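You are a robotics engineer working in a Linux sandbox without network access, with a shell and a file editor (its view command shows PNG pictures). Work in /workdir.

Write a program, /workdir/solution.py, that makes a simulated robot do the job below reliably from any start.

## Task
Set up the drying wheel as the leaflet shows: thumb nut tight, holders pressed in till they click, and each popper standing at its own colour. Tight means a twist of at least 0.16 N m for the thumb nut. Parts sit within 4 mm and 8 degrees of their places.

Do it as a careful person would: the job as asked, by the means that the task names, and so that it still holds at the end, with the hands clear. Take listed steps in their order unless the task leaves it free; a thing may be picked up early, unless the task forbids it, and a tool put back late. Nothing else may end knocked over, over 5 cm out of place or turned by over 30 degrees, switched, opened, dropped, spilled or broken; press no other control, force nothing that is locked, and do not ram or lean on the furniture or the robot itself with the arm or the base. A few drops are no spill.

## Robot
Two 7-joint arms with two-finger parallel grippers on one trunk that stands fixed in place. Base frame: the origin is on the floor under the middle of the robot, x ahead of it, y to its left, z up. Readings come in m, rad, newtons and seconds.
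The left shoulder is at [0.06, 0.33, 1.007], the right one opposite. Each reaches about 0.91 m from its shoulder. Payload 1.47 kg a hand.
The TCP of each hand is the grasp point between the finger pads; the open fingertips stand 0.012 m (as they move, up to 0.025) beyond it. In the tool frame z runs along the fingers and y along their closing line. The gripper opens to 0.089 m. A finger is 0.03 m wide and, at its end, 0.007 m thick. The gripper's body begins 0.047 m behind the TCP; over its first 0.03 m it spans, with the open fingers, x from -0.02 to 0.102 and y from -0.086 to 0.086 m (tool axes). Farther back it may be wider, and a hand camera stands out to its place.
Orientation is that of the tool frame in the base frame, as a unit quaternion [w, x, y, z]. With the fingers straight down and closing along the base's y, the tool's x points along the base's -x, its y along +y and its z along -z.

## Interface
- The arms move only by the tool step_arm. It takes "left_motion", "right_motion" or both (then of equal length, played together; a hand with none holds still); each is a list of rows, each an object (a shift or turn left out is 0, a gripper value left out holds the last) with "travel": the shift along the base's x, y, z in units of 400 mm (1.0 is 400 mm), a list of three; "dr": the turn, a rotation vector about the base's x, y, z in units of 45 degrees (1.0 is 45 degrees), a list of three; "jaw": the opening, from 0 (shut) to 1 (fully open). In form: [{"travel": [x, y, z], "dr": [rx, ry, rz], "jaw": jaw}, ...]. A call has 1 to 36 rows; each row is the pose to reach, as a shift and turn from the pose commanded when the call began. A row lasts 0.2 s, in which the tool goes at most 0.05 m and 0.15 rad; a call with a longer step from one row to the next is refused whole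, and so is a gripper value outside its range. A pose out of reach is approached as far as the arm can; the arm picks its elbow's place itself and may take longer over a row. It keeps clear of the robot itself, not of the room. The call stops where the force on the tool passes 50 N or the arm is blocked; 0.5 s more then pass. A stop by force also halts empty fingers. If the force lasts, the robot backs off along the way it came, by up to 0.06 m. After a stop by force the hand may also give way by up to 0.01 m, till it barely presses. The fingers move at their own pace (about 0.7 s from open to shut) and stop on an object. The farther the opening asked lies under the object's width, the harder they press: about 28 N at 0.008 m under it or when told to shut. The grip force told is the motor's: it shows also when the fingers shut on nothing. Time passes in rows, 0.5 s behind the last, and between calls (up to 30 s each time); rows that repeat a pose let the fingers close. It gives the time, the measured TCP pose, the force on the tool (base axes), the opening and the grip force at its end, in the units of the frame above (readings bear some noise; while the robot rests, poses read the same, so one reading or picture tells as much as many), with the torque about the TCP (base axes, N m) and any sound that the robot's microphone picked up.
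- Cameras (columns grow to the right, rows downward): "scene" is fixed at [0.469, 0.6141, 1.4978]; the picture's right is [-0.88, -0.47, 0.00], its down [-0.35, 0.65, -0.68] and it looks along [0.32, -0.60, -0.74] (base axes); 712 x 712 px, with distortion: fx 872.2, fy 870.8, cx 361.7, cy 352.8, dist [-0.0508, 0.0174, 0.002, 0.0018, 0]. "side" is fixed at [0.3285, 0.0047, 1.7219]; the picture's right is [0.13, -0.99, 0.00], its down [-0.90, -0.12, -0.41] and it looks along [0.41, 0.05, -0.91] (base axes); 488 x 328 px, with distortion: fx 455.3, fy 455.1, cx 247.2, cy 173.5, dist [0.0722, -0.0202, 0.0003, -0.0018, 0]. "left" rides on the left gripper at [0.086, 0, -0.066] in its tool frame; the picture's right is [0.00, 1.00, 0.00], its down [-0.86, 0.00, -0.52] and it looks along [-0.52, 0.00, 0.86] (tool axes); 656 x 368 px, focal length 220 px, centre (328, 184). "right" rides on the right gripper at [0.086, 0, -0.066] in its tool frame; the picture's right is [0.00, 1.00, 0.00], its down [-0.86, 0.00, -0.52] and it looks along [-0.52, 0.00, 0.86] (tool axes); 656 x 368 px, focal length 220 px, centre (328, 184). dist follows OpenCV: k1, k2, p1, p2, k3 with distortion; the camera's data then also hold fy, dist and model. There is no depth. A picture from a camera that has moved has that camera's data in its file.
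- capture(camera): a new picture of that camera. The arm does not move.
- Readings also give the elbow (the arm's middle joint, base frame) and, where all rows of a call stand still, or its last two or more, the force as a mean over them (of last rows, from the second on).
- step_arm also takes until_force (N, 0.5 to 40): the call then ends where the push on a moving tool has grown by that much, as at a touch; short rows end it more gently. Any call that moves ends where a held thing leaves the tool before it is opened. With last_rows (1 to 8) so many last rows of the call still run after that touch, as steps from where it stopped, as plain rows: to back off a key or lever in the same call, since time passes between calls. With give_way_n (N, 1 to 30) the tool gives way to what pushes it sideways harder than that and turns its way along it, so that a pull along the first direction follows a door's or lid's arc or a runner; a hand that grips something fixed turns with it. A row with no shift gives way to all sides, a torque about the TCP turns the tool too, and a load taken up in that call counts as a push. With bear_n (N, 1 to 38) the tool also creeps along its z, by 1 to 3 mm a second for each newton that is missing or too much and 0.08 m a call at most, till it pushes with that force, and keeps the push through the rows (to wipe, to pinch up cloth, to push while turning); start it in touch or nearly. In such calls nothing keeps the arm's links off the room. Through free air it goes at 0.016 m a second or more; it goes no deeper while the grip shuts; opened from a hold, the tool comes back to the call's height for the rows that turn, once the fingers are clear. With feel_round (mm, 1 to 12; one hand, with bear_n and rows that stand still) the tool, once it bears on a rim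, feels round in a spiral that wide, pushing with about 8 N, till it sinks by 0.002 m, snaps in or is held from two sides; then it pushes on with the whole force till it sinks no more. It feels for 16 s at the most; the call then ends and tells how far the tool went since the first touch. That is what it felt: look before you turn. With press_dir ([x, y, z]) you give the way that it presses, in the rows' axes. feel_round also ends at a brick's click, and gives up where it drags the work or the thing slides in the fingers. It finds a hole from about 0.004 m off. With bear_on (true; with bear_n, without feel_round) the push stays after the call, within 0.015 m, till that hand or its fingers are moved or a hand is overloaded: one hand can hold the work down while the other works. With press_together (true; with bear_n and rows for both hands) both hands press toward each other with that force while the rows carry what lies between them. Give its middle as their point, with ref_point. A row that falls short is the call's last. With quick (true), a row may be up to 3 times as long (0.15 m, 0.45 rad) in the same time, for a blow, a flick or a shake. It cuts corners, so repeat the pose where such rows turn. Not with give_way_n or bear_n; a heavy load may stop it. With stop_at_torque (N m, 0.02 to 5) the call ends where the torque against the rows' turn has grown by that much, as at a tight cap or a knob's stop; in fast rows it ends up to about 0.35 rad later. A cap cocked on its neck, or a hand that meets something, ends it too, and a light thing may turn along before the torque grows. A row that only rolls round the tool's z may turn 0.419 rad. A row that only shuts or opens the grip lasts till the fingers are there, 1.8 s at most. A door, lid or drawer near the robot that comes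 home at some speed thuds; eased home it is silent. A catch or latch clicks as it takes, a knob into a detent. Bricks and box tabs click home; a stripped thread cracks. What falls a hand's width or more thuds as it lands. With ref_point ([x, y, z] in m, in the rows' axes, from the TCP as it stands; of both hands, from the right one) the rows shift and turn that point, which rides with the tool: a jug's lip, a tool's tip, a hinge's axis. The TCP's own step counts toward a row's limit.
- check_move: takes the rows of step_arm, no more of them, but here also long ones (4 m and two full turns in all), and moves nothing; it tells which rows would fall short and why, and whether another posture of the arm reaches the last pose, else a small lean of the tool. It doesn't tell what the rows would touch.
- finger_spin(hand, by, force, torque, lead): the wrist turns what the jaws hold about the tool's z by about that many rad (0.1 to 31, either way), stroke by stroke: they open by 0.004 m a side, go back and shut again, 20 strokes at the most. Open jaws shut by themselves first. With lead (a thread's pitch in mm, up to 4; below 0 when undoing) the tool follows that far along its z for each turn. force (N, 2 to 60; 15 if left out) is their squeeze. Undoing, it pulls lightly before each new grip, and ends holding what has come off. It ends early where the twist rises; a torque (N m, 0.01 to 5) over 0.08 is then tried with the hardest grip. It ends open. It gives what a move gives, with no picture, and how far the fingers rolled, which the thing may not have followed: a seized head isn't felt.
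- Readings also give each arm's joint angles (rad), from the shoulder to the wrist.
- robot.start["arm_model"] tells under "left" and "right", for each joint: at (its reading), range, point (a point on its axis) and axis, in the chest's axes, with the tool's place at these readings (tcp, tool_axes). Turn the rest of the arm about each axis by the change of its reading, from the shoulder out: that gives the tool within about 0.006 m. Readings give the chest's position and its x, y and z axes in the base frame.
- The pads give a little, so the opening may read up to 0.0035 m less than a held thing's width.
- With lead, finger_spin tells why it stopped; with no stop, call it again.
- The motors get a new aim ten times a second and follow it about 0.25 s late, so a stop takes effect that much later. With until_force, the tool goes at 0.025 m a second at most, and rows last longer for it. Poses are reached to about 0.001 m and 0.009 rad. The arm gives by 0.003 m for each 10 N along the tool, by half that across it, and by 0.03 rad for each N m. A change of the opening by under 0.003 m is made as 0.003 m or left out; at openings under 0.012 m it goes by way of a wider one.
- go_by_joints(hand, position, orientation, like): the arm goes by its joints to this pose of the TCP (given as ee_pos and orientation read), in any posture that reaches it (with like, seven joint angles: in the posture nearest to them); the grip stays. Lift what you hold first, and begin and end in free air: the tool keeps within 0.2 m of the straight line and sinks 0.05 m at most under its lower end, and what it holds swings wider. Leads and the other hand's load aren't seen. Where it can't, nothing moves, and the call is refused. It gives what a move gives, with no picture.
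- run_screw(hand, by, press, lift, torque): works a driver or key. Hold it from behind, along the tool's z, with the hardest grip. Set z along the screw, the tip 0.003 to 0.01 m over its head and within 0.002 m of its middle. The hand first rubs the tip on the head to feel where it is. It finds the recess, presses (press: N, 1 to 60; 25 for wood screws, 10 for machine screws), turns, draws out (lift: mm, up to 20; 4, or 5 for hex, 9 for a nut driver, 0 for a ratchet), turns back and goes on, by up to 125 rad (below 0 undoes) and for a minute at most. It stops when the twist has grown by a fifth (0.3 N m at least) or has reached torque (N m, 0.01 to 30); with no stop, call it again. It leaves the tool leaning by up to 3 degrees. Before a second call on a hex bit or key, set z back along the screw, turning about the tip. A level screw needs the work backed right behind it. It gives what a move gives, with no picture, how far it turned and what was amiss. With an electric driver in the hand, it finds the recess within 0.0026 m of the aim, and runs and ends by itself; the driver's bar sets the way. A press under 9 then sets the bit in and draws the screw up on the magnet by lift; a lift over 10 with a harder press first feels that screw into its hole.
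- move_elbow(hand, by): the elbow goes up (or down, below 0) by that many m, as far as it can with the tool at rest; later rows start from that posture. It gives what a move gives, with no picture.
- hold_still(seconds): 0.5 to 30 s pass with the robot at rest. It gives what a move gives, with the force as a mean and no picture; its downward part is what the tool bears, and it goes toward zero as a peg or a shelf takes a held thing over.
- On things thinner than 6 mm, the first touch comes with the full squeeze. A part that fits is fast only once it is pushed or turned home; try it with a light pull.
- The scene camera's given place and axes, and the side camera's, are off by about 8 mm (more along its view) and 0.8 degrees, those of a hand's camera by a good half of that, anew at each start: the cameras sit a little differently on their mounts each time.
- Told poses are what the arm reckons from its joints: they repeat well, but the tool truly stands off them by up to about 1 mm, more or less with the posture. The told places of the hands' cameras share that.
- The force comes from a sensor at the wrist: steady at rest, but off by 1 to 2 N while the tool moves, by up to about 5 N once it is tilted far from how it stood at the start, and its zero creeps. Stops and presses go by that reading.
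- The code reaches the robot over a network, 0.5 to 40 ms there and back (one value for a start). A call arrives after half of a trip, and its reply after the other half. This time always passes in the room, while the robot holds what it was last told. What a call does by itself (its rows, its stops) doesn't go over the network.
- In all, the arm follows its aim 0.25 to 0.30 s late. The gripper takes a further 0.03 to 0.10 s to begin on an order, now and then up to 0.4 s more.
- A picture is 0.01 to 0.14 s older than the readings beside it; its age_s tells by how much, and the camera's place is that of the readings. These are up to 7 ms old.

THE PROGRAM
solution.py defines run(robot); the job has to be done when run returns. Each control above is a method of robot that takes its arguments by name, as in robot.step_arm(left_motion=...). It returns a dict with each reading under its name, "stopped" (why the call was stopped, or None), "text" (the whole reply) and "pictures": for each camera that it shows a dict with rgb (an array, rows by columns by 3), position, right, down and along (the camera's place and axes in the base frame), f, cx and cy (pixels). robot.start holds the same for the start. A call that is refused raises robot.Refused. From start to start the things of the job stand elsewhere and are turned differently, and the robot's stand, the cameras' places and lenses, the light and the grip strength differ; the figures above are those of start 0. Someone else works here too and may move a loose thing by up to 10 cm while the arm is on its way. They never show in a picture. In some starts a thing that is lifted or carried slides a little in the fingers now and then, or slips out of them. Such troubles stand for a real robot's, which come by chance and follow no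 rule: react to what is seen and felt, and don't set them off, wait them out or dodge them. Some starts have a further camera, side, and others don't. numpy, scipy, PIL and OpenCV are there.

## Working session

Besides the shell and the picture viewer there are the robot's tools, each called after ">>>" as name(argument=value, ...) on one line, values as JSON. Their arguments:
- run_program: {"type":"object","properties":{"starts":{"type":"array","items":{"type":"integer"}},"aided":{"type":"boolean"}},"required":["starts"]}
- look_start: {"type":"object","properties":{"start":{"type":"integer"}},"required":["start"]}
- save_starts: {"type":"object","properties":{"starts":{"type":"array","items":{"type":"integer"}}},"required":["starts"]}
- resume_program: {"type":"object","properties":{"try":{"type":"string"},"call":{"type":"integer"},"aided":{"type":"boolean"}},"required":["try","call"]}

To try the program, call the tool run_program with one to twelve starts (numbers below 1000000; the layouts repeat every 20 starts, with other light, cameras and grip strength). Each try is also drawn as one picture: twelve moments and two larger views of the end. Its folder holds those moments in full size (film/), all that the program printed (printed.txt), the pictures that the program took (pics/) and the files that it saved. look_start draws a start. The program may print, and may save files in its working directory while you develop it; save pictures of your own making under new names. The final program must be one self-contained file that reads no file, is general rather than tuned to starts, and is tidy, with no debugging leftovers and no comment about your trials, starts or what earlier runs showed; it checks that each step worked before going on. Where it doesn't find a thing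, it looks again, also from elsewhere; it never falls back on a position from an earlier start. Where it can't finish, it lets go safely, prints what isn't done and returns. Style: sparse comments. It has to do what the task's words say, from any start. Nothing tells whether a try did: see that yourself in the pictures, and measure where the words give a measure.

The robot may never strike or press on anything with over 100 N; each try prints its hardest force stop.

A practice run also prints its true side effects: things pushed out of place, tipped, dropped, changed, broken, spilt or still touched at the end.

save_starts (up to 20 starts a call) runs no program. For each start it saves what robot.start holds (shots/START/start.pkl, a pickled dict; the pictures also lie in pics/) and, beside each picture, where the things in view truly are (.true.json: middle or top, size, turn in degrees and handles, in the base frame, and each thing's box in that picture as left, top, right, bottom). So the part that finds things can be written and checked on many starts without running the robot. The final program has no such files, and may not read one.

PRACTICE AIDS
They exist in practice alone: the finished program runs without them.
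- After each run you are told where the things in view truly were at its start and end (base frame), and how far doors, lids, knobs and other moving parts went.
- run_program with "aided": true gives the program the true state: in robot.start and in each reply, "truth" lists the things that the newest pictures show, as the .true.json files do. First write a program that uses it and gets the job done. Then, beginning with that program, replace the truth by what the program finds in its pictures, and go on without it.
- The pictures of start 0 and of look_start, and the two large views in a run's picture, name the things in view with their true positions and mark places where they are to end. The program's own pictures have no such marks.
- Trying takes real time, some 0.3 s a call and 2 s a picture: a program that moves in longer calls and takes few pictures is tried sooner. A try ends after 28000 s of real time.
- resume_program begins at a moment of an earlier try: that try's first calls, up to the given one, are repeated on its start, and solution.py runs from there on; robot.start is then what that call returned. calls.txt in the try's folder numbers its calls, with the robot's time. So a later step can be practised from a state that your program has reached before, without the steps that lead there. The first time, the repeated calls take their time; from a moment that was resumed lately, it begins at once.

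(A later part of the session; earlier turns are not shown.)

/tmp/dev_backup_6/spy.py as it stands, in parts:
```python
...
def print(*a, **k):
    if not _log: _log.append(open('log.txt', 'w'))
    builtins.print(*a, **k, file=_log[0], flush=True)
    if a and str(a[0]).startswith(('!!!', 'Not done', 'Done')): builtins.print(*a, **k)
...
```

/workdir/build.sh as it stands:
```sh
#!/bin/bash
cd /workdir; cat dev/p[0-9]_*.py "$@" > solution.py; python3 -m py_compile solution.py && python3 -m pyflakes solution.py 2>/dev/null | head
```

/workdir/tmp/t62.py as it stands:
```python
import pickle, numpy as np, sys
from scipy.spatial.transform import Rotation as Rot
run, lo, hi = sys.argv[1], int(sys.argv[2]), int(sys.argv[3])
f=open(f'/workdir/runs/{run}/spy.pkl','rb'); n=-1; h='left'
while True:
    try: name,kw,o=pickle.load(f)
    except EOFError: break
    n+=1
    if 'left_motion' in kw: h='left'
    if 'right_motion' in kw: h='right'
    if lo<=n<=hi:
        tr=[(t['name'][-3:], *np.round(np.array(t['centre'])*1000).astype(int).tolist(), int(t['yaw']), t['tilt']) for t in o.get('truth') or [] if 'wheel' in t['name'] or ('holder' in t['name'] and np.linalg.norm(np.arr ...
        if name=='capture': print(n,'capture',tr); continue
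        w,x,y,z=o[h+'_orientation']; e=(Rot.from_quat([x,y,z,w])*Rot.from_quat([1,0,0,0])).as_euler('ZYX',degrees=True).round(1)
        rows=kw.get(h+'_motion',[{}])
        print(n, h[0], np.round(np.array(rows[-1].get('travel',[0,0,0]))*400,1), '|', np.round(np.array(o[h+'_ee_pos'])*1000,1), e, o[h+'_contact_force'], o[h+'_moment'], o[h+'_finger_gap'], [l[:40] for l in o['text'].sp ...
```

>>> resume_program(try="039_start43", call=140, aided=true)

```text
start 43: the program ran to its end; ended at 360 s after 1 calls; force stops 0; side effects: dw holder4 is still touched; picture: runs/041_start43/film.png
truly, at the start (base frame, m): turner motor middle [0.676, 0.025, 0.801], turned -90.0 degrees; drying wheel middle [0.756, -0.155, 0.761], turned -150.0 degrees; clamp collar middle [0.596, -0.11, 0.753], turned -90.0 degrees; popper middle [0.741, 0.215, 0.806], turned 60.0 degrees; popper middle [0.811, 0.27, 0.806], turned 85.0 degrees; popper middle [0.741, 0.16, 0.806], turned 110.0 degrees; popper middle [0.811, 0.16, 0.806], turned 60.0 degrees; popper middle [0.811, 0.215, 0.806], turned 85.0 degrees; popper middle [0.741, 0.27, 0.806], turned 110.0 degrees; thumb nut middle [0.596, -0.185, 0.757], turned -90.0 degrees; lure holder middle [0.656, 0.27, 0.768], turned -90.0 degrees; lure holder middle [0.656, 0.215, 0.768], turned -90.0 degrees; lure holder middle [0.656, 0.16, 0.768], turned -90.0 degrees; lure holder middle [0.586, 0.27, 0.768], turned -90.0 degrees; lure holder middle [0.586, 0.215, 0.768], turned -90.0 degrees; lure holder middle [0.586, 0.16, 0.768], turned -90.0 degrees
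truly, at the end (base frame, m): turner motor middle [0.676, 0.025, 0.801], turned -90.0 degrees; drying wheel middle [0.676, 0.025, 0.823], turned -90.0 degrees; clamp collar middle [0.676, 0.025, 0.839], turned -116.0 degrees; popper middle [0.741, 0.215, 0.806], turned 60.0 degrees; popper middle [0.811, 0.27, 0.806], turned 85.0 degrees; popper middle [0.741, 0.16, 0.806], turned 110.0 degrees; popper middle [0.811, 0.16, 0.806], turned 60.0 degrees; popper middle [0.811, 0.215, 0.806], turned 85.0 degrees; popper middle [0.741, 0.27, 0.806], turned 110.0 degrees; thumb nut middle [0.676, 0.025, 0.851], turned -65.0 degrees; lure holder middle [0.656, 0.27, 0.768], turned -90.0 degrees; lure holder middle [0.656, 0.215, 0.768], turned -90.0 degrees; lure holder middle [0.656, 0.16, 0.768], turned -90.0 degrees; lure holder middle [0.586, 0.27, 0.768], turned -90.0 degrees; lure holder middle [0.732, 0.057, 0.833], turned -89.0 degrees; lure holder middle [0.586, 0.16, 0.768], turned -90.0 degrees
360.1 [0.7309, 0.0572, 0.8574] [0.004, 0.998, -0.017, 0.065] [0.4, 0.3, 0.8] [-0.01, 0.03, 0.01] 0.018 stopped in row 8 (left hand): the force on the tool changed by as much as was asked; the commanded pose now lies on the row's line, as far along as the tool got
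   drying wheel [0.676, 0.025, 0.823] -90.0 1
   lure holder [0.732, 0.057, 0.833] -89.0 5
   drying wheel [0.676, 0.025, 0.823] -90.0 1
   lure holder [0.732, 0.057, 0.833] -89.0 5
```

>>> resume_program(try="039_start43", call=148, aided=true)

```text
start 43: the program ran to its end; ended at 371 s after 1 calls; force stops 0; side effects: dw holder4 is still touched; picture: runs/042_start43/film.png
truly, at the start (base frame, m): turner motor middle [0.676, 0.025, 0.801], turned -90.0 degrees; drying wheel middle [0.756, -0.155, 0.761], turned -150.0 degrees; clamp collar middle [0.596, -0.11, 0.753], turned -90.0 degrees; popper middle [0.741, 0.215, 0.806], turned 60.0 degrees; popper middle [0.811, 0.27, 0.806], turned 85.0 degrees; popper middle [0.741, 0.16, 0.806], turned 110.0 degrees; popper middle [0.811, 0.16, 0.806], turned 60.0 degrees; popper middle [0.811, 0.215, 0.806], turned 85.0 degrees; popper middle [0.741, 0.27, 0.806], turned 110.0 degrees; thumb nut middle [0.596, -0.185, 0.757], turned -90.0 degrees; lure holder middle [0.656, 0.27, 0.768], turned -90.0 degrees; lure holder middle [0.656, 0.215, 0.768], turned -90.0 degrees; lure holder middle [0.656, 0.16, 0.768], turned -90.0 degrees; lure holder middle [0.586, 0.27, 0.768], turned -90.0 degrees; lure holder middle [0.586, 0.215, 0.768], turned -90.0 degrees; lure holder middle [0.586, 0.16, 0.768], turned -90.0 degrees
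truly, at the end (base frame, m): turner motor middle [0.676, 0.025, 0.801], turned -90.0 degrees; drying wheel middle [0.676, 0.025, 0.823], turned -89.0 degrees; clamp collar middle [0.676, 0.025, 0.839], turned -116.0 degrees; popper middle [0.741, 0.215, 0.806], turned 60.0 degrees; popper middle [0.811, 0.27, 0.806], turned 85.0 degrees; popper middle [0.741, 0.16, 0.806], turned 110.0 degrees; popper middle [0.811, 0.16, 0.806], turned 60.0 degrees; popper middle [0.811, 0.215, 0.806], turned 85.0 degrees; popper middle [0.741, 0.27, 0.806], turned 110.0 degrees; thumb nut middle [0.676, 0.025, 0.851], turned -65.0 degrees; lure holder middle [0.656, 0.27, 0.768], turned -90.0 degrees; lure holder middle [0.656, 0.215, 0.768], turned -90.0 degrees; lure holder middle [0.656, 0.16, 0.768], turned -90.0 degrees; lure holder middle [0.586, 0.27, 0.768], turned -90.0 degrees; lure holder middle [0.733, 0.057, 0.833], turned -89.0 degrees; lure holder middle [0.586, 0.16, 0.768], turned -90.0 degrees
370.7 [0.7322, 0.0577, 0.8565] [0.002, 0.998, -0.02, 0.065] [0.1, 0.4, -0.3] [-0.05, 0.0, -0.01] 0.018 None
   drying wheel [0.676, 0.025, 0.823] -89.0 0
   lure holder [0.733, 0.057, 0.833] -89.0 12
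   drying wheel [0.676, 0.025, 0.823] -89.0 0
   lure holder [0.733, 0.057, 0.833] -89.0 12
```

>>> resume_program(try="039_start40", call=504, aided=true)

```text
start 40: the program ran to its end; ended at 848 s after 1 calls; force stops 0; side effects: dw lure5 is still touched; picture: runs/043_start40/film.png
truly, at the start (base frame, m): turner motor middle [0.676, 0.025, 0.801], turned -90.0 degrees; drying wheel middle [0.756, -0.155, 0.761], turned -150.0 degrees; clamp collar middle [0.596, -0.11, 0.753], turned -90.0 degrees; popper middle [0.741, 0.215, 0.806], turned 60.0 degrees; popper middle [0.811, 0.27, 0.806], turned 85.0 degrees; popper middle [0.741, 0.16, 0.806], turned 110.0 degrees; popper middle [0.811, 0.16, 0.806], turned 60.0 degrees; popper middle [0.811, 0.215, 0.806], turned 85.0 degrees; popper middle [0.741, 0.27, 0.806], turned 110.0 degrees; thumb nut middle [0.596, -0.185, 0.757], turned -90.0 degrees; lure holder middle [0.656, 0.27, 0.768], turned -90.0 degrees; lure holder middle [0.656, 0.215, 0.768], turned -90.0 degrees; lure holder middle [0.656, 0.16, 0.768], turned -90.0 degrees; lure holder middle [0.586, 0.27, 0.768], turned -90.0 degrees; lure holder middle [0.586, 0.215, 0.768], turned -90.0 degrees; lure holder middle [0.586, 0.16, 0.768], turned -90.0 degrees
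truly, at the end (base frame, m): turner motor middle [0.676, 0.025, 0.801], turned -90.0 degrees; drying wheel middle [0.676, 0.025, 0.823], turned -89.0 degrees; clamp collar middle [0.676, 0.025, 0.839], turned -114.0 degrees; popper middle [0.677, -0.04, 0.879], turned -21.0 degrees; popper middle [0.733, -0.007, 0.879], turned 43.0 degrees; popper middle [0.732, 0.058, 0.879], turned 152.0 degrees; popper middle [0.675, 0.09, 0.879], turned 32.0 degrees; popper middle [0.619, 0.057, 0.879], turned 68.0 degrees; popper middle [0.612, 0.001, 0.968], turned 70.0 degrees; thumb nut middle [0.676, 0.025, 0.851], turned -74.0 degrees; lure holder middle [0.62, 0.057, 0.826], turned -45.0 degrees; lure holder middle [0.677, -0.04, 0.826], turned -84.0 degrees; lure holder middle [0.675, 0.09, 0.826], turned -81.0 degrees; lure holder middle [0.62, -0.008, 0.826], turned -54.0 degrees; lure holder middle [0.733, -0.007, 0.826], turned -112.0 degrees; lure holder middle [0.732, 0.058, 0.826], turned -77.0 degrees
847.7 [0.6099, 0.0032, 1.0342] [0.044, 0.898, -0.428, 0.092] [0.2, -0.1, 0.5] [0.02, 0.04, 0.01] 0.0206 None
   drying wheel [0.676, 0.025, 0.823] -89.0 0
   popper [0.612, 0.001, 0.968] 70.0 0
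   drying wheel [0.676, 0.025, 0.823] -89.0 0
   popper [0.612, 0.001, 0.968] 70.0 0
```

```bash
cd /workdir && cat > tmp/probe.py <<'E'
import numpy as np
from scipy.spatial.transform import Rotation as Rot
def run(robot):
    s = robot.start
    print('\n'.join(l for l in s['text'].split('\n') if not l.startswith(('right', 'chest'))))
    w, x, y, z = s['left_orientation']
    print((Rot.from_quat([x, y, z, w]) * Rot.from_quat([1, 0, 0, 0])).as_euler('ZYX', degrees=True))
    for t in s.get('truth') or []:
        if np.linalg.norm(np.array(t['centre']) - s['left_ee_pos']) < 0.05: print('  ', t['name'], t['centre'], t['yaw'], t['tilt'])
    if s['t'] > 800:
        print(robot.check_move(left_motion=[{'travel': [0.05, 0, 0]}, {'travel': [0.8, 0, 0], 'dr': [0, 1, 0]}]))
        print(robot.check_move(left_motion=[{'travel': [0, 0, 0.01]}]))
E
cp tmp/probe.py solution.py; python3 -c "
import pickle; s=pickle.load(open('/workdir/shots/1/start.pkl','rb')); 
for k,v in s['arm_model']['left'].items(): print(k, v)"
```

```text
at [1.16029, -0.65153, -0.68068, 2.23385, -0.39305, 1.45316, -2.50437]
range [[-3.05433, 3.05433], [-2.02458, 2.05949], [-3.05433, 3.05433], [-0.05236, 3.15905], [-3.05433, 3.05433], [-1.65806, 3.10669], [-3.05433, 3.05433]]
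point [[0.06, 0.33, 0.0], [0.06, 0.33, 0.0], [-0.0109, 0.4929, 0.233], [0.0323, 0.4763, 0.2577], [0.3302, 0.2929, 0.2883], [0.3302, 0.2929, 0.2883], [0.3911, 0.2476, 0.1913]]
axis [[0.0, 0.0, -1.0], [0.9169, 0.3991, 0.0], [0.242, -0.556, -0.7952], [0.5128, 0.769, -0.3816], [-0.7981, 0.5908, 0.1181], [0.5949, 0.8038, -0.0014], [0.0014, 0.0007, 1.0]]
slides [False, False, False, False, False, False, False]
tcp [0.3909, 0.2475, 0.0415]
tool_axes [[-1.0, -0.0001, 0.0014], [-0.0001, 1.0, -0.0007], [-0.0014, -0.0007, -1.0]]
```

>>> resume_program(try="039_start32", call=539, aided=true)

```text
start 32: the program ran to its end; ended at 899 s after 2 calls; force stops 0; side effects: none; picture: runs/044_start32/film.png
truly, at the start (base frame, m): turner motor middle [0.676, 0.025, 0.801], turned -90.0 degrees; drying wheel middle [0.756, -0.155, 0.761], turned -150.0 degrees; clamp collar middle [0.596, -0.11, 0.753], turned -90.0 degrees; popper middle [0.741, 0.215, 0.806], turned 60.0 degrees; popper middle [0.811, 0.27, 0.806], turned 85.0 degrees; popper middle [0.741, 0.16, 0.806], turned 110.0 degrees; popper middle [0.811, 0.16, 0.806], turned 60.0 degrees; popper middle [0.811, 0.215, 0.806], turned 85.0 degrees; popper middle [0.741, 0.27, 0.806], turned 110.0 degrees; thumb nut middle [0.596, -0.185, 0.757], turned -90.0 degrees; lure holder middle [0.656, 0.27, 0.768], turned -90.0 degrees; lure holder middle [0.656, 0.215, 0.768], turned -90.0 degrees; lure holder middle [0.656, 0.16, 0.768], turned -90.0 degrees; lure holder middle [0.586, 0.27, 0.768], turned -90.0 degrees; lure holder middle [0.586, 0.215, 0.768], turned -90.0 degrees; lure holder middle [0.586, 0.16, 0.768], turned -90.0 degrees
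truly, at the end (base frame, m): turner motor middle [0.675, 0.026, 0.801], turned -91.0 degrees; drying wheel middle [0.675, 0.026, 0.823], turned -85.0 degrees; clamp collar middle [0.675, 0.026, 0.839], turned -114.0 degrees; popper middle [0.741, 0.215, 0.806], turned 60.0 degrees; popper middle [0.811, 0.27, 0.806], turned 85.0 degrees; popper middle [0.741, 0.16, 0.806], turned 110.0 degrees; popper middle [0.811, 0.16, 0.806], turned 60.0 degrees; popper middle [0.811, 0.215, 0.806], turned 85.0 degrees; popper middle [0.741, 0.27, 0.806], turned 110.0 degrees; thumb nut middle [0.675, 0.026, 0.851], turned -67.0 degrees; lure holder middle [0.616, 0.054, 0.826], turned -43.0 degrees; lure holder middle [0.681, -0.039, 0.827], turned -75.0 degrees; lure holder middle [0.67, 0.091, 0.826], turned -78.0 degrees; lure holder middle [0.544, -0.024, 0.758], turned 143.0 degrees; lure holder middle [0.734, -0.002, 0.826], turned -109.0 degrees; lure holder middle [0.728, 0.063, 0.826], turned -68.0 degrees
tre': [0.728, 0.063, 0.826], 'size': [0.018, 0.018, 0.03], 'yaw': -68.0, 'tilt': 0, 'foot_top_z': [0.811, 0.841]}], 'pictures': {}}
{'stopped': None, 'text': 'every row is in reach', 'every row is in reach': '', 'truth': [{'name': 'turner motor', 'centre': [0.675, 0.026, 0.801], 'size': [0.11, 0.11, 0.103], 'yaw': -91.0, 'tilt': 0, 'foot_top_z': [0.749, 0.852]}, {'name': 'drying wheel', 'centre': [0.675, 0.026, 0.823], 'size': [0.17, 0.17, 0.024], 'yaw': -85.0, 'tilt': 0, 'foot_top_z': [0.811, 0.835]}, {'name': 'clamp collar', 'centre': [0.675, 0.026, 0.839], 'size': [0.024, 0.024, 0.008], 'yaw': -114.0, 'tilt': 0, 'foot_top_z': [0.835, 0.843]}, {'name': 'popper', 'centre': [0.741, 0.215, 0.806], 'size': [0.022, 0.022, 0.106], 'yaw': 60.0, 'tilt': 0, 'foot_top_z': [0.753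, 0.859]}, {'name': 'popper', 'centre': [0.811, 0.27, 0.806], 'size': [0.022, 0.022, 0.106], 'yaw': 85.0, 'tilt': 0, 'foot_top_z': [0.753, 0.859]}, {'name': 'popper', 'centre': [0.741, 0.16, 0.806], 'size': [0.022, 0.022, 0.106], 'yaw': 110.0, 'tilt': 0, 'foot_top_z': [0.753, 0.859]}, {'name': 'popper', 'centre': [0.811, 0.16, 0.806], 'size': [0.022, 0.022, 0.106], 'yaw': 60.0, 'tilt': 0, 'foot_top_z': [0.753, 0.859]}, {'name': 'popper', 'centre': [0.811, 0.215, 0.806], 'size': [0.022, 0.022, 0.106], 'yaw': 85.0, 'tilt': 0, 'foot_top_z': [0.753, 0.859]}, {'name': 'popper', 'centre': [0.741, 0.27, 0.806], 'size': [0.022, 0.022, 0.106], 'yaw': 110.0, 'tilt': 0, 'foot_top_z': [0.753, 0.859]}, {'name': 'thumb nut', 'centre': [0.675, 0.026, 0.851], 'size': [0.032, 0.032, 0.016], 'yaw': -67.0, 'tilt': 0, 'foot_top_z': [0.843, 0.859]}, {'name': 'lure holder', 'centre': [0.616, 0.054, 0.826], 'size': [0.018, 0.018, 0.03], 'yaw': -43.0, 'tilt': 0, 'foot_top_z': [0.812, 0.841]}, {'name': 'lure holder', 'centre': [0.681, -0.039, 0.827], 'size': [0.018, 0.018, 0.03], 'yaw': -75.0, 'tilt': 2, 'foot_top_z': [0.812, 0.842]}, {'name': 'lure holder', 'centre': [0.67, 0.091, 0.826], 'size': [0.018, 0.018, 0.03], 'yaw': -78.0, 'tilt': 0, 'foot_top_z': [0.811, 0.841]}, {'name': 'lure holder', 'centre': [0.544, -0.024, 0.758], 'size': [0.018, 0.018, 0.03], 'yaw': 143.0, 'tilt': 93, 'foot_top_z': [0.746, 0.77]}, {'name': 'lure holder', 'centre': [0.734, -0.002, 0.826], 'size': [0.018, 0.018, 0.03], 'yaw': -109.0, 'tilt': 0, 'foot_top_z': [0.811, 0.841]}, {'name': 'lure holder', 'centre': [0.728, 0.063, 0.826], 'size': [0.018, 0.018, 0.03], 'yaw': -68.0, 'tilt': 0, 'foot_top_z': [0.811, 0.841]}], 'pictures': {}}
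```

>>> resume_program(try="039_start40", call=526, aided=true)

```text
start 40: the program ran to its end; ended at 891 s after 2 calls; force stops 0; side effects: none; picture: runs/045_start40/film.png
truly, at the start (base frame, m): turner motor middle [0.676, 0.025, 0.801], turned -90.0 degrees; drying wheel middle [0.756, -0.155, 0.761], turned -150.0 degrees; clamp collar middle [0.596, -0.11, 0.753], turned -90.0 degrees; popper middle [0.741, 0.215, 0.806], turned 60.0 degrees; popper middle [0.811, 0.27, 0.806], turned 85.0 degrees; popper middle [0.741, 0.16, 0.806], turned 110.0 degrees; popper middle [0.811, 0.16, 0.806], turned 60.0 degrees; popper middle [0.811, 0.215, 0.806], turned 85.0 degrees; popper middle [0.741, 0.27, 0.806], turned 110.0 degrees; thumb nut middle [0.596, -0.185, 0.757], turned -90.0 degrees; lure holder middle [0.656, 0.27, 0.768], turned -90.0 degrees; lure holder middle [0.656, 0.215, 0.768], turned -90.0 degrees; lure holder middle [0.656, 0.16, 0.768], turned -90.0 degrees; lure holder middle [0.586, 0.27, 0.768], turned -90.0 degrees; lure holder middle [0.586, 0.215, 0.768], turned -90.0 degrees; lure holder middle [0.586, 0.16, 0.768], turned -90.0 degrees
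truly, at the end (base frame, m): turner motor middle [0.676, 0.025, 0.801], turned -90.0 degrees; drying wheel middle [0.676, 0.025, 0.823], turned -90.0 degrees; clamp collar middle [0.676, 0.025, 0.839], turned -114.0 degrees; popper middle [0.677, -0.04, 0.879], turned -22.0 degrees; popper middle [0.733, -0.007, 0.879], turned 42.0 degrees; popper middle [0.732, 0.058, 0.879], turned 151.0 degrees; popper middle [0.676, 0.09, 0.879], turned 32.0 degrees; popper middle [0.62, 0.057, 0.879], turned 67.0 degrees; popper middle [0.895, 0.25, 0.759], turned 83.0 degrees; thumb nut middle [0.676, 0.025, 0.851], turned -74.0 degrees; lure holder middle [0.62, 0.057, 0.826], turned -46.0 degrees; lure holder middle [0.677, -0.04, 0.826], turned -84.0 degrees; lure holder middle [0.676, 0.09, 0.826], turned -82.0 degrees; lure holder middle [0.62, -0.008, 0.826], turned -54.0 degrees; lure holder middle [0.733, -0.007, 0.826], turned -112.0 degrees; lure holder middle [0.732, 0.058, 0.826], turned -77.0 degrees
tre': [0.732, 0.058, 0.826], 'size': [0.018, 0.018, 0.03], 'yaw': -77.0, 'tilt': 0, 'foot_top_z': [0.811, 0.841]}], 'pictures': {}}
{'stopped': None, 'text': 'every row is in reach', 'every row is in reach': '', 'truth': [{'name': 'turner motor', 'centre': [0.676, 0.025, 0.801], 'size': [0.11, 0.11, 0.103], 'yaw': -90.0, 'tilt': 0, 'foot_top_z': [0.749, 0.852]}, {'name': 'drying wheel', 'centre': [0.676, 0.025, 0.823], 'size': [0.17, 0.17, 0.024], 'yaw': -90.0, 'tilt': 0, 'foot_top_z': [0.811, 0.835]}, {'name': 'clamp collar', 'centre': [0.676, 0.025, 0.839], 'size': [0.024, 0.024, 0.008], 'yaw': -114.0, 'tilt': 0, 'foot_top_z': [0.835, 0.843]}, {'name': 'popper', 'centre': [0.677, -0.04, 0.879], 'size': [0.022, 0.022, 0.106], 'yaw': -22.0, 'tilt': 0, 'foot_top_z': [0.826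, 0.932]}, {'name': 'popper', 'centre': [0.733, -0.007, 0.879], 'size': [0.022, 0.022, 0.106], 'yaw': 42.0, 'tilt': 0, 'foot_top_z': [0.826, 0.932]}, {'name': 'popper', 'centre': [0.732, 0.058, 0.879], 'size': [0.022, 0.022, 0.106], 'yaw': 151.0, 'tilt': 0, 'foot_top_z': [0.826, 0.932]}, {'name': 'popper', 'centre': [0.676, 0.09, 0.879], 'size': [0.022, 0.022, 0.106], 'yaw': 32.0, 'tilt': 0, 'foot_top_z': [0.826, 0.932]}, {'name': 'popper', 'centre': [0.62, 0.057, 0.879], 'size': [0.022, 0.022, 0.106], 'yaw': 67.0, 'tilt': 0, 'foot_top_z': [0.826, 0.932]}, {'name': 'popper', 'centre': [0.895, 0.25, 0.759], 'size': [0.022, 0.022, 0.106], 'yaw': 83.0, 'tilt': 88, 'foot_top_z': [0.744, 0.773]}, {'name': 'thumb nut', 'centre': [0.676, 0.025, 0.851], 'size': [0.032, 0.032, 0.016], 'yaw': -74.0, 'tilt': 0, 'foot_top_z': [0.843, 0.859]}, {'name': 'lure holder', 'centre': [0.62, 0.057, 0.826], 'size': [0.018, 0.018, 0.03], 'yaw': -46.0, 'tilt': 0, 'foot_top_z': [0.811, 0.841]}, {'name': 'lure holder', 'centre': [0.677, -0.04, 0.826], 'size': [0.018, 0.018, 0.03], 'yaw': -84.0, 'tilt': 0, 'foot_top_z': [0.811, 0.841]}, {'name': 'lure holder', 'centre': [0.676, 0.09, 0.826], 'size': [0.018, 0.018, 0.03], 'yaw': -82.0, 'tilt': 0, 'foot_top_z': [0.811, 0.841]}, {'name': 'lure holder', 'centre': [0.62, -0.008, 0.826], 'size': [0.018, 0.018, 0.03], 'yaw': -54.0, 'tilt': 0, 'foot_top_z': [0.811, 0.841]}, {'name': 'lure holder', 'centre': [0.733, -0.007, 0.826], 'size': [0.018, 0.018, 0.03], 'yaw': -112.0, 'tilt': 0, 'foot_top_z': [0.811, 0.841]}, {'name': 'lure holder', 'centre': [0.732, 0.058, 0.826], 'size': [0.018, 0.018, 0.03], 'yaw': -77.0, 'tilt': 0, 'foot_top_z': [0.811, 0.841]}], 'pictures': {}}
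```

>>> resume_program(try="039_start43", call=139, aided=true)

```text
start 43: the program ran to its end; ended at 358 s after 0 calls; force stops 0; side effects: dw holder4 is still touched; picture: runs/046_start43/film.png
truly, at the start (base frame, m): turner motor middle [0.676, 0.025, 0.801], turned -90.0 degrees; drying wheel middle [0.756, -0.155, 0.761], turned -150.0 degrees; clamp collar middle [0.596, -0.11, 0.753], turned -90.0 degrees; popper middle [0.741, 0.215, 0.806], turned 60.0 degrees; popper middle [0.811, 0.27, 0.806], turned 85.0 degrees; popper middle [0.741, 0.16, 0.806], turned 110.0 degrees; popper middle [0.811, 0.16, 0.806], turned 60.0 degrees; popper middle [0.811, 0.215, 0.806], turned 85.0 degrees; popper middle [0.741, 0.27, 0.806], turned 110.0 degrees; thumb nut middle [0.596, -0.185, 0.757], turned -90.0 degrees; lure holder middle [0.656, 0.27, 0.768], turned -90.0 degrees; lure holder middle [0.656, 0.215, 0.768], turned -90.0 degrees; lure holder middle [0.656, 0.16, 0.768], turned -90.0 degrees; lure holder middle [0.586, 0.27, 0.768], turned -90.0 degrees; lure holder middle [0.586, 0.215, 0.768], turned -90.0 degrees; lure holder middle [0.586, 0.16, 0.768], turned -90.0 degrees
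truly, at the end (base frame, m): turner motor middle [0.676, 0.025, 0.801], turned -90.0 degrees; drying wheel middle [0.676, 0.025, 0.823], turned -91.0 degrees; clamp collar middle [0.676, 0.025, 0.839], turned -117.0 degrees; popper middle [0.741, 0.215, 0.806], turned 60.0 degrees; popper middle [0.811, 0.27, 0.806], turned 85.0 degrees; popper middle [0.741, 0.16, 0.806], turned 110.0 degrees; popper middle [0.811, 0.16, 0.806], turned 60.0 degrees; popper middle [0.811, 0.215, 0.806], turned 85.0 degrees; popper middle [0.741, 0.27, 0.806], turned 110.0 degrees; thumb nut middle [0.676, 0.025, 0.851], turned -65.0 degrees; lure holder middle [0.656, 0.27, 0.768], turned -90.0 degrees; lure holder middle [0.656, 0.215, 0.768], turned -90.0 degrees; lure holder middle [0.656, 0.16, 0.768], turned -90.0 degrees; lure holder middle [0.586, 0.27, 0.768], turned -90.0 degrees; lure holder middle [0.732, 0.057, 0.84], turned -89.0 degrees; lure holder middle [0.586, 0.16, 0.768], turned -90.0 degrees
t: 358.0
left_ee_pos: [0.7306, 0.0572, 0.8644]
left_orientation: [0.005, 0.998, -0.017, 0.065]
left_contact_force: [-0.1, 0.4, -0.1]
left_moment: [-0.05, -0.01, -0.01]
left_finger_gap: 0.018
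left_finger_force: 27.7
left_joint angles: [0.394, 0.951, 0.009, 0.941, -0.052, 1.127, 0.384]
left_elbow: [0.308, 0.2259, 1.134]
left joints allow a turn about the tool's z of: [3.665, -2.967]
[-1.92251496 -7.46031757 -0.44874981]
   lure holder [0.732, 0.057, 0.84] -89.0 5
```

```bash
cd /workdir && for r in 044_start32 045_start40; do sed "s/'truth'.*//" runs/$r/printed.txt | cut -c1-700; echo; done; ./build.sh
```

```text
t: 899.4
left_ee_pos: [0.6808, -0.0619, 0.9261]
left_orientation: [0.019, 0.928, -0.369, 0.056]
left_contact_force: [-0.4, -0.9, -0.4]
left_moment: [0.13, -0.07, 0.0]
left_finger_gap: 0.0274
left_finger_force: 0.2
left_joint angles: [0.475, 1.131, 0.356, 0.459, -0.314, 1.457, -0.127]
left_elbow: [0.306, 0.1829, 1.087]
left hand out of reach, approached as far as the arm can: row 1 (row 1: the arm is stretched; short by 0.006 m and 0.087 rad)
left joints allow a turn about the tool's z of: [2.967, -3.316]
[-43.38911027  -6.76854176   0.34958796]
{'stopped': None, 'text': 'left hand would fall short: row 1, 2 (row 1: the arm is stretched; short by 0.019 m and 0.0 rad; no clear posture reaches the last pose from here)', 'left hand would fall short': 'row 1, 2 (row 1: the arm is stretched; short by 0.019 m and 0.0 rad; no clear posture reaches the last pose from here)', 
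{'stopped': None, 'text': 'every row is in reach', 'every row is in reach': '', 

t: 890.9
left_ee_pos: [0.7547, 0.2107, 0.9695]
left_orientation: [-0.031, 0.864, 0.499, 0.062]
left_contact_force: [0.1, 0.2, 0.6]
left_moment: [-0.05, 0.01, 0.01]
left_finger_gap: 0.0395
left_finger_force: 0.0
left_joint angles: [0.246, 1.058, -0.134, 0.435, -0.01, 1.599, 1.229]
left_elbow: [0.334, 0.268, 1.1049]
left hand out of reach, approached as far as the arm can: row 1 (row 1: the arm is stretched; short by 0.006 m and 0.087 rad)
left joints allow a turn about the tool's z of: [4.363, -1.92]
[60.05016603 -7.93400071 -0.48047443]
{'stopped': None, 'text': 'left hand would fall short: row 1, 2 (row 1: the arm is stretched; short by 0.02 m and 0.0 rad; no clear posture reaches the last pose from here)', 'left hand would fall short': 'row 1, 2 (row 1: the arm is stretched; short by 0.02 m and 0.0 rad; no clear posture reaches the last pose from here)', 
{'stopped': None, 'text': 'every row is in reach', 'every row is in reach': '', 
```

```bash
cd /workdir && cat > tmp/t63.py <<'E'
import pickle, numpy as np, sys, glob, re
from scipy.spatial.transform import Rotation as Rot
rows=[]
for p in sorted(glob.glob('runs/0[234]*/spy.pkl')):
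    if int(p[5:8]) < 33: continue
    f=open(p,'rb'); L=[]
    while True:
        try: name,kw,o=pickle.load(f)
        except Exception: break
        if name=='step_arm':
            h='left' if 'left_motion' in kw else 'right'
            L.append((kw,o[h+'_ee_pos'],o[h+'_contact_force'],o[h+'_finger_gap'],'snap' in o['text'],o['stopped'],o.get('truth')))
        else: L.append(None)
    for i,c in enumerate(L[:-15]):
        if c and c[0].get('until_force') in (3,2.5) and 0.016<c[3]<0.019 and c[1][2]>0.83 and L[i+1] and 'until_force' not in L[i+1][0]:
            j=i+1; seq=[]
            while L[j] and L[j][3]<0.02 and 'until_force' not in L[j][0] and j<i+25: seq.append(L[j]); j+=1
            if len(seq)<3 or max(s[2][2] for s in seq)<6: continue
            tr=lambda c:[(round(t['centre'][2]*1000),t['tilt']) for t in c[6] or [] if 'holder' in t['name'] and np.linalg.norm(np.array(t['centre'])-c[1])<0.04]
            k=int(np.argmax([s[2][2] for s in seq]))
            rows.append((p[5:-8],i,round(c[1][2]*1000,1),round((c[1][2]-seq[k][1][2])*1000,1),round(seq[k][2][2]),round((c[1][2]-seq[-1][1][2])*1000,1),any(s[4] for s in seq),tr(c),tr(seq[-1])))
un=[r for r in rows if not r[6]]
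print(len(rows),'presses,',len(un),'without a click')
for r in un: print(*r)
print('clicked: sank', sorted(r[5] for r in rows if r[6]))
print('tilts', [(r[7],r[8]) for r in rows if r[6] and r[7]])
E
python3 tmp/t63.py; grep -h "load holder" runs/040*/log.txt | sed 's/.*met/met/' | cut -c1-120 | head -34
```

```text
64 presses, 25 without a click
034_start21 550 854.5 4.6 22 2.9 False [(833, 1)] [(830, 1)]
034_start21 687 855.2 5.4 23 3.2 False [(833, 1)] [(830, 2)]
038_start26 179 857.5 6.3 22 4.9 False [] []
038_start26 231 854.4 4.7 22 3.1 False [] []
038_start27 234 856.0 4.4 23 2.7 False [] []
038_start28 159 856.7 4.9 22 3.4 False [] []
038_start29 340 855.4 5.5 21 3.5 False [] []
038_start30 281 857.8 5.5 23 3.8 False [] []
038_start30 368 855.8 5.1 21 3.3 False [] []
038_start31 157 857.0 5.2 22 3.7 False [] []
038_start31 249 853.5 4.6 23 2.8 False [] []
038_start31 336 853.5 5.4 24 3.8 False [] []
040_start32 276 856.7 1.2 24 -1.0 False [(833, 1)] [(834, 2)]
040_start32 326 854.5 4.2 25 2.1 False [(833, 4)] [(832, 10)]
040_start33 139 855.4 4.4 22 2.2 False [(833, 1)] [(831, 1)]
040_start33 191 855.6 4.5 21 3.2 False [(833, 2)] [(830, 2)]
040_start33 243 852.8 4.4 23 2.4 False [(833, 1)] [(831, 1)]
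040_start33 333 853.1 4.9 24 3.5 False [(833, 1)] [(830, 2)]
040_start33 381 853.2 1.5 23 0.0 False [(834, 0)] [(834, 1)]
040_start40 140 857.1 4.6 22 2.3 False [(833, 3)] [(831, 2)]
040_start40 330 854.6 4.9 23 3.3 False [(833, 1)] [(830, 1)]
040_start43 180 858.4 7.0 22 5.6 False [(833, 2)] [(830, 2)]
040_start43 272 857.1 5.2 24 3.5 False [(833, 3)] [(830, 3)]
040_start43 323 854.6 4.8 23 3.0 False [(832, 3)] [(830, 8)]
040_start43 371 855.4 5.1 23 3.6 False [(833, 1)] [(830, 1)]
clicked: sank [4.4, 5.1, 5.2, 5.3, 5.3, 5.6, 5.6, 5.8, 5.8, 5.9, 6.0, 6.0, 6.0, 6.1, 6.1, 6.2, 6.4, 6.4, 6.4, 6.4, 6.5, 6.5, 6.6, 6.6, 6.6, 6.6, 6.6, 6.7, 6.7, 6.8, 6.8, 7.0, 7.1, 7.1, 7.2, 7.3, 7.6, 7.6, 7.7]
tilts [([(832, 1)], [(826, 1)]), ([(833, 1)], [(826, 1)]), ([(833, 1)], [(827, 2)]), ([(832, 3)], [(826, 1)]), ([(833, 1)], [(826, 0)]), ([(833, 1)], [(826, 1)]), ([(832, 2)], [(826, 1)]), ([(832, 1)], [(826, 1)]), ([(832, 2)], [(827, 2)]), ([(832, 5)], [(827, 4)]), ([(832, 1)], [(826, 1)]), ([(832, 1)], [(826, 1)]), ([(833, 1)], [(827, 1)])]
met 0.78 d(tool) [-0.3, -0.4, 0.2] rot [-0.2, 0.5, -0.1] gap 0.0175 ('ERR', [-1.2, -0.7, -0.9], 0)
met 0.63 d(tool) [-0.7, -0.3, 0.4] rot [-0.2, 1.3, -0.1] gap 0.0179 ('ERR', [-0.9, -0.5, -1.2], 1)
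met 0.76 d(tool) [-0.8, -0.8, 0.7] rot [-0.2, 0.5, 0.0] gap 0.0175 ('ERR', [-1.1, 1.1, -0.8], 1)
met 0.85 d(tool) [-0.7, -0.7, 1.2] rot [-0.1, 0.8, -0.0] gap 0.0167 ('ERR', [-1.0, 1.5, -2.1], 1)
met 0.74 d(tool) [0.1, -0.7, 0.1] rot [-0.1, 0.9, 0.0] gap 0.0179 ('ERR', [-1.6, 0.8, -0.9], 1)
met 0.81 d(tool) [0.2, -0.7, -0.5] rot [-0.2, 0.2, 0.0] gap 0.0179 ('ERR', [-2.0, -0.2, -0.1], 0)
met 0.82 d(tool) [0.0, 0.1, 0.0] rot [-0.0, 0.6, -0.0] gap 0.0175 ('ERR', [0.1, 0.3, -1.8], 0)
met 0.74 d(tool) [-0.8, 0.7, -0.1] rot [0.1, 1.6, 0.0] gap 0.018 ('ERR', [-0.8, 0.4, -2.4], 0)
met 0.77 d(tool) [-0.5, 0.2, 0.4] rot [-0.0, 0.2, 0.0] gap 0.018 ('ERR', [-0.9, 1.8, -2.2], 0)
met 0.90 d(tool) [-1.1, 0.6, 0.3] rot [-0.0, 1.9, 0.0] gap 0.0175 ('ERR', [-0.3, 1.3, -2.1], 0)
met 0.75 d(tool) [0.1, 0.3, 0.2] rot [-0.1, 0.1, 0.0] gap 0.018 ('ERR', [-1.1, 1.1, -2.2], 0)
met 0.83 d(tool) [0.1, 0.5, -0.3] rot [-0.1, -1.2, -0.0] gap 0.018 ('ERR', [-1.0, 0.6, -1.2], 0)
met 0.80 d(tool) [-0.1, 0.5, -0.1] rot [-0.3, 0.0, -0.0] gap 0.018 ('ERR', [-1.1, 0.9, -2.1], 0)
met 0.78 d(tool) [-0.3, -0.3, 0.2] rot [-0.0, -0.6, 0.0] gap 0.018 ('ERR', [-1.0, 0.4, -2.4], 1)
met 0.95 d(tool) [0.3, 0.1, -0.2] rot [-0.1, 0.9, -0.0] gap 0.0175 ('ERR', [1.0, -0.6, -1.7], 0)
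met 0.96 d(tool) [-0.8, 0.1, 0.4] rot [0.1, -1.0, 0.0] gap 0.0175 ('ERR', [-0.5, -2.0, -2.3], 0)
met 0.91 d(tool) [-0.3, 0.3, 0.3] rot [-0.0, 0.4, -0.0] gap 0.0175 ('ERR', [-0.9, -1.9, -2.6], 1)
met 0.91 d(tool) [-0.5, -0.1, 0.6] rot [0.0, -0.2, 0.0] gap 0.0175 ('ERR', [-0.8, -1.8, -3.1], 0)
met 0.89 d(tool) [-0.2, 0.2, -0.1] rot [-0.0, -0.5, -0.0] gap 0.0175 ('ERR', [-1.3, -1.6, -2.5], 0)
met 0.90 d(tool) [-0.4, -0.0, 0.2] rot [-0.0, -0.4, -0.0] gap 0.0175 ('ERR', [-1.4, -1.5, -3.0], 0)
met 0.86 d(tool) [-0.1, 0.0, -0.1] rot [-0.1, -0.3, 0.0] gap 0.0175 ('ERR', [-2.0, -1.7, -2.3], 1)
met 0.90 d(tool) [-0.3, -0.0, -0.1] rot [-0.0, -0.3, 0.0] gap 0.0175 ('ERR', [-1.3, -2.2, -2.5], 0)
met 0.91 d(tool) [-0.1, 0.0, 0.3] rot [-0.0, -0.3, -0.0] gap 0.0175 ('ERR', [-2.1, -2.2, -3.2], 1)
met 0.96 d(tool) [-0.1, -0.1, -0.0] rot [-0.0, -0.3, 0.0] gap 0.0175 ('ERR', [-1.2, -2.0, -2.9], 0)
met 0.93 d(tool) [0.2, -0.1, 0.4] rot [-0.0, -0.3, 0.0] gap 0.0175 ('ERR', [-2.0, -1.6, -3.1], 0)
met 0.91 d(tool) [-0.3, 0.3, -0.1] rot [-0.0, -0.2, -0.0] gap 0.0175 ('ERR', [-1.1, -2.1, -3.4], 0)
met 0.94 d(tool) [0.2, -0.4, 0.4] rot [0.0, -0.3, 0.0] gap 0.0175 ('ERR', [-1.5, -1.7, -3.0], 0)
met 0.90 d(tool) [0.0, -0.0, 0.0] rot [-0.0, -0.3, 0.0] gap 0.0175 ('ERR', [-1.6, -1.8, -3.3], 0)
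met 0.96 d(tool) [0.1, 0.1, 0.1] rot [-0.0, -0.5, 0.0] gap 0.0175 ('ERR', [-2.0, -2.0, -2.7], 1)
met 0.89 d(tool) [-0.1, -0.2, 0.1] rot [0.0, -0.2, 0.0] gap 0.0175 ('ERR', [-1.8, -2.3, -2.6], 0)
met 0.90 d(tool) [0.0, 0.0, -0.2] rot [-0.1, -0.4, -0.0] gap 0.0175 ('ERR', [-1.6, -2.1, -2.5], 0)
met 0.84 d(tool) [-0.7, -0.0, -0.3] rot [-0.0, 1.1, 0.0] gap 0.0175 ('ERR', [-0.8, -0.1, -1.2], 1)
met 0.77 d(tool) [-0.6, -0.1, 0.3] rot [-0.1, 0.8, -0.0] gap 0.0178 ('ERR', [-0.9, 0.2, -2.0], 0)
met 0.89 d(tool) [-0.4, -0.2, 0.1] rot [-0.0, 0.0, 0.0] gap 0.0175 ('ERR', [-1.4, 1.1, -2.0], 0)
```

```bash
cd /workdir && grep -n "load holder" runs/040_start32/log.txt runs/040_start43/log.txt runs/040_start40/log.txt | cut -c1-140; python3 tmp/t62.py 040_start32 364 388 | cut -c1-220;
```

```text
runs/040_start32/log.txt:57:  #152 load holder met 0.78 d(tool) [-0.3, -0.4, 0.2] rot [-0.2, 0.5, -0.1] gap 0.0175 ('ERR', [-1.2, -0.7, -0.9
runs/040_start32/log.txt:69:  #194 load holder met 0.63 d(tool) [-0.7, -0.3, 0.4] rot [-0.2, 1.3, -0.1] gap 0.0179 ('ERR', [-0.9, -0.5, -1.2
runs/040_start32/log.txt:81:  #234 load holder met 0.76 d(tool) [-0.8, -0.8, 0.7] rot [-0.2, 0.5, 0.0] gap 0.0175 ('ERR', [-1.1, 1.1, -0.8],
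runs/040_start32/log.txt:93:  #274 load holder met 0.85 d(tool) [-0.7, -0.7, 1.2] rot [-0.1, 0.8, -0.0] gap 0.0167 ('ERR', [-1.0, 1.5, -2.1]
runs/040_start32/log.txt:105:  #323 load holder met 0.74 d(tool) [0.1, -0.7, 0.1] rot [-0.1, 0.9, 0.0] gap 0.0179 ('ERR', [-1.6, 0.8, -0.9],
runs/040_start32/log.txt:137:  #372 load holder met 0.81 d(tool) [0.2, -0.7, -0.5] rot [-0.2, 0.2, 0.0] gap 0.0179 ('ERR', [-2.0, -0.2, -0.1
runs/040_start43/log.txt:49:  #137 load holder met 0.69 d(tool) [-0.1, 0.2, -0.2] rot [-0.1, 0.9, -0.0] gap 0.0176 ('ERR', [-0.2, -0.2, -0.7
runs/040_start43/log.txt:61:  #177 load holder met 0.71 d(tool) [-1.1, 0.0, 0.6] rot [-0.1, 1.0, -0.0] gap 0.018 ('ERR', [0.1, -0.1, -1.7], 
runs/040_start43/log.txt:73:  #228 load holder met 0.81 d(tool) [-0.3, 0.2, -0.3] rot [0.0, 1.1, -0.0] gap 0.0176 ('ERR', [0.1, 0.2, -0.3], 
runs/040_start43/log.txt:85:  #269 load holder met 0.83 d(tool) [-1.4, 0.3, 1.6] rot [0.1, 1.7, -0.0] gap 0.0172 ('ERR', [-0.1, 0.6, -1.4], 
runs/040_start43/log.txt:97:  #321 load holder met 0.70 d(tool) [0.2, 0.0, -0.0] rot [-0.0, 1.1, -0.0] gap 0.018 ('ERR', [0.4, -0.3, 0.1], 0
runs/040_start43/log.txt:109:  #368 load holder met 0.68 d(tool) [0.1, 0.2, -0.2] rot [-0.0, -0.8, -0.0] gap 0.018 ('ERR', [-0.5, -0.4, -0.4
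runs/040_start40/log.txt:48:  #137 load holder met 0.84 d(tool) [-0.7, -0.0, -0.3] rot [-0.0, 1.1, 0.0] gap 0.0175 ('ERR', [-0.8, -0.1, -1.2
runs/040_start40/log.txt:60:  #188 load holder met 0.77 d(tool) [-0.6, -0.1, 0.3] rot [-0.1, 0.8, -0.0] gap 0.0178 ('ERR', [-0.9, 0.2, -2.0]
runs/040_start40/log.txt:72:  #228 load holder met 0.89 d(tool) [-0.4, -0.2, 0.1] rot [-0.0, 0.0, 0.0] gap 0.0175 ('ERR', [-1.4, 1.1, -2.0],
runs/040_start40/log.txt:95:  #288 load holder met 0.77 d(tool) [-0.0, -0.7, 0.6] rot [0.1, 0.1, 1.0] gap 0.0297 ('ERR', [-1.0, -0.0, -0.9],
runs/040_start40/log.txt:100:  #309 load holder met 0.91 d(tool) [-0.2, -0.2, -0.8] rot [0.0, 1.0, -0.1] gap 0.0175 ('ERR', [-0.1, 0.8, -1.1
runs/040_start40/log.txt:106:  #328 load holder met 0.91 d(tool) [-0.1, 0.1, -0.0] rot [0.1, -0.3, 0.0] gap 0.0175 ('ERR', [-0.9, -1.0, -0.3
runs/040_start40/log.txt:118:  #376 load holder met 0.85 d(tool) [-0.4, -0.0, 0.3] rot [-0.1, 0.3, -0.0] gap 0.0178 ('ERR', [-1.8, 1.3, -1.7
runs/040_start40/log.txt:142:  #434 load holder met 0.86 d(tool) [-0.4, -0.3, 0.4] rot [-0.0, -0.2, -0.0] gap 0.0178 ('ERR', [-1.4, 0.2, -1.
364 l [-0.4 -0.6 -0.5] | [584.9 270.2 819.6] [-46.8   0.3   0. ] [0.0, -0.3, 0.1] [0.04, 0.01, 0.0] 0.0365 []  [('eel', 677, 25, 823, -90, 0)]
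365 l [  0.7   0.2 -29.8] | [585.5 270.2 790.4] [-46.3   0.2   0.1] [-0.4, -0.5, 0.1] [0.08, -0.06, -0.01] 0.0365 []  [('eel', 677, 25, 823, -90, 0), ('der', 586, 270, 768, -90, 0)]
366 capture [('eel', 677, 25, 823, -90, 0)]
367 l [0 0 0] | [585.4 270.2 790.4] [-46.3  -0.2   0.2] [-0.2, -1.1, 0.4] [0.16, -0.02, -0.01] 0.0179 []  [('eel', 677, 25, 823, -90, 0), ('der', 587, 270, 769, -90, 0)]
368 l [ 0.  0. 25.] | [586.4 270.  815.6] [-46.3  -0.3   0.1] [0.0, -0.5, 0.1] [0.06, 0.0, 0.0] 0.0179 []  [('eel', 677, 25, 823, -90, 0), ('der', 587, 270, 794, -90, 0)]
369 l [ 0.   0.  87.8] | [585.7 270.1 903.1] [-46.3  -0.1   0. ] [-0.4, -0.6, -0.4] [0.08, -0.06, 0.0] 0.0179 []  [('eel', 677, 25, 823, -90, 0), ('der', 587, 270, 881, -90, 0)]
370 l [  33.9 -276.6    0.3] | [619.2  -6.2 902.9] [-11.   -0.4  -0.1] [-0.5, -0.4, -0.2] [0.06, -0.06, 0.0] 0.0179 []  [('eel', 677, 25, 823, -90, 0), ('der', 621, -6, 881, -55, 1)]
371 l [  0.4  -0.3 -40.1] | [620.   -6.8 863.1] [-10.8  -0.1   0. ] [-0.1, -0.1, 0.1] [0.03, -0.02, 0.0] 0.0179 []  [('eel', 677, 25, 823, -90, 0), ('der', 622, -6, 841, -54, 0)]
372 capture [('eel', 677, 25, 823, -90, 0)]
373 l [ 0.1 -0.8 -0.8] | [620.   -7.5 862.1] [-10.8   0.2   0.4] [0.0, -0.4, -0.3] [0.06, 0.0, 0.0] 0.0179 []  [('eel', 677, 25, 823, -90, 0), ('der', 622, -7, 840, -54, 0)]
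374 l [  0.    0.  -16.8] | [619.7  -7.7 854.6] [-10.8   0.3   0.5] [-0.6, -0.3, 1.2] [0.03, 0.0, 0.0] 0.0179 [] stopped in row 8 (left hand):  [('eel', 677, 26, 823, -90, 0), ('der', 621, -7, 833, -54, 1)]
375 l [-0.2  0.1 -3.5] | [619.9  -7.8 853.5] [-10.8   0.3   0.4] [-1.8, -0.4, 3.6] [-0.03, 0.02, 0.0] 0.0179 []  [('eel', 677, 25, 823, -90, 1), ('der', 621, -7, 832, -54, 1)]
376 l [-0.6  0.1 -3.5] | [619.7  -7.9 852.5] [-10.8   0.    0.5] [-1.7, -0.8, 6.6] [0.09, 0.06, 0.01] 0.0179 []  [('eel', 677, 26, 823, -89, 1), ('der', 621, -8, 831, -54, 1)]
377 l [-0.5  0.1 -3.5] | [620.4  -8.1 851.5] [-10.8   0.7   0.4] [-2.7, -0.4, 8.6] [0.11, 0.04, 0.03] 0.0179 []  [('eel', 677, 26, 823, -89, 1), ('der', 621, -8, 830, -54, 1)]
378 l [-1.   0.3 -3.5] | [619.8  -8.5 850.5] [-10.8  -0.1   0.6] [-1.5, -0.8, 11.8] [0.08, 0.02, 0.02] 0.0179 []  [('eel', 677, 26, 823, -89, 1), ('der', 621, -8, 829, -54, 1)]
379 l [-0.5  0.4 -3.5] | [620.3  -8.6 847.4] [-10.8   0.2   0.6] [-1.3, -0.7, 11.8] [0.09, -0.02, 0.02] 0.0179 ['heard: snap']  [('eel', 677, 26, 823, -89, 1), ('der', 621, -8, 825, -54, 1)]
380 l [ 3.3 -2.  11.4] | [620.3  -8.6 848. ] [-10.8   0.    0.3] [-0.6, -0.6, 0.6] [0.04, 0.0, -0.01] 0.0179 []  [('eel', 677, 26, 823, -89, 0), ('der', 622, -8, 826, -54, 1)]
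381 l [0 0 0] | [620.5  -8.3 848. ] [-10.8   0.    0.3] [-0.4, -0.2, 0.3] [0.03, -0.06, 0.0] 0.0361 []  [('eel', 677, 26, 823, -89, 0), ('der', 622, -8, 826, -54, 1)]
382 l [ 0.  0. 30.] | [620.2  -8.1 878.3] [-10.8   0.    0.3] [-0.1, -0.5, -0.3] [0.07, -0.01, 0.0] 0.0361 []  [('eel', 677, 26, 823, -89, 0)]
383 capture [('eel', 677, 26, 823, -89, 0)]
384 l [10.7 -1.9  1.6] | [631.3  -9.7 880.1] [-10.7 -11.4   0.1] [-0.2, -0.6, -0.1] [0.08, -0.03, 0.01] 0.0061 []  [('eel', 677, 26, 823, -89, 0)]
385 l [-0.4 -0.3 -0.2] | [631.3  -9.9 880.1] [-10.7 -11.3   0.3] [-0.3, -0.8, 0.0] [0.11, -0.04, 0.02] 0.0061 []  [('eel', 677, 26, 823, -89, 0)]
386 l [ -0.4  -0.1 -16.2] | [631.1 -11.1 867.7] [-10.6 -11.7  -0.4] [-0.4, -0.4, 1.6] [0.08, -0.07, 0.02] 0.0061 [] stopped in row 11 (left hand): [('eel', 677, 26, 823, -88, 1), ('der', 622, -8, 826, -54, 1)]
387 l [-0.7  0.3 -3.5] | [630.6 -10.8 867.1] [-10.6 -11.9  -0.5] [0.4, -1.0, 5.5] [0.12, 0.0, 0.02] 0.0061 []  [('eel', 677, 26, 823, -89, 1), ('der', 621, -8, 826, -54, 1)]
388 l [-0.3 -0.  -3.5] | [630.8 -11.2 866.7] [-10.4 -11.3  -0.5] [-1.0, 0.1, 9.0] [0.14, 0.07, 0.04] 0.0061 []  [('eel', 677, 26, 823, -88, 1), ('der', 622, -8, 825, -54, 1)]
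```

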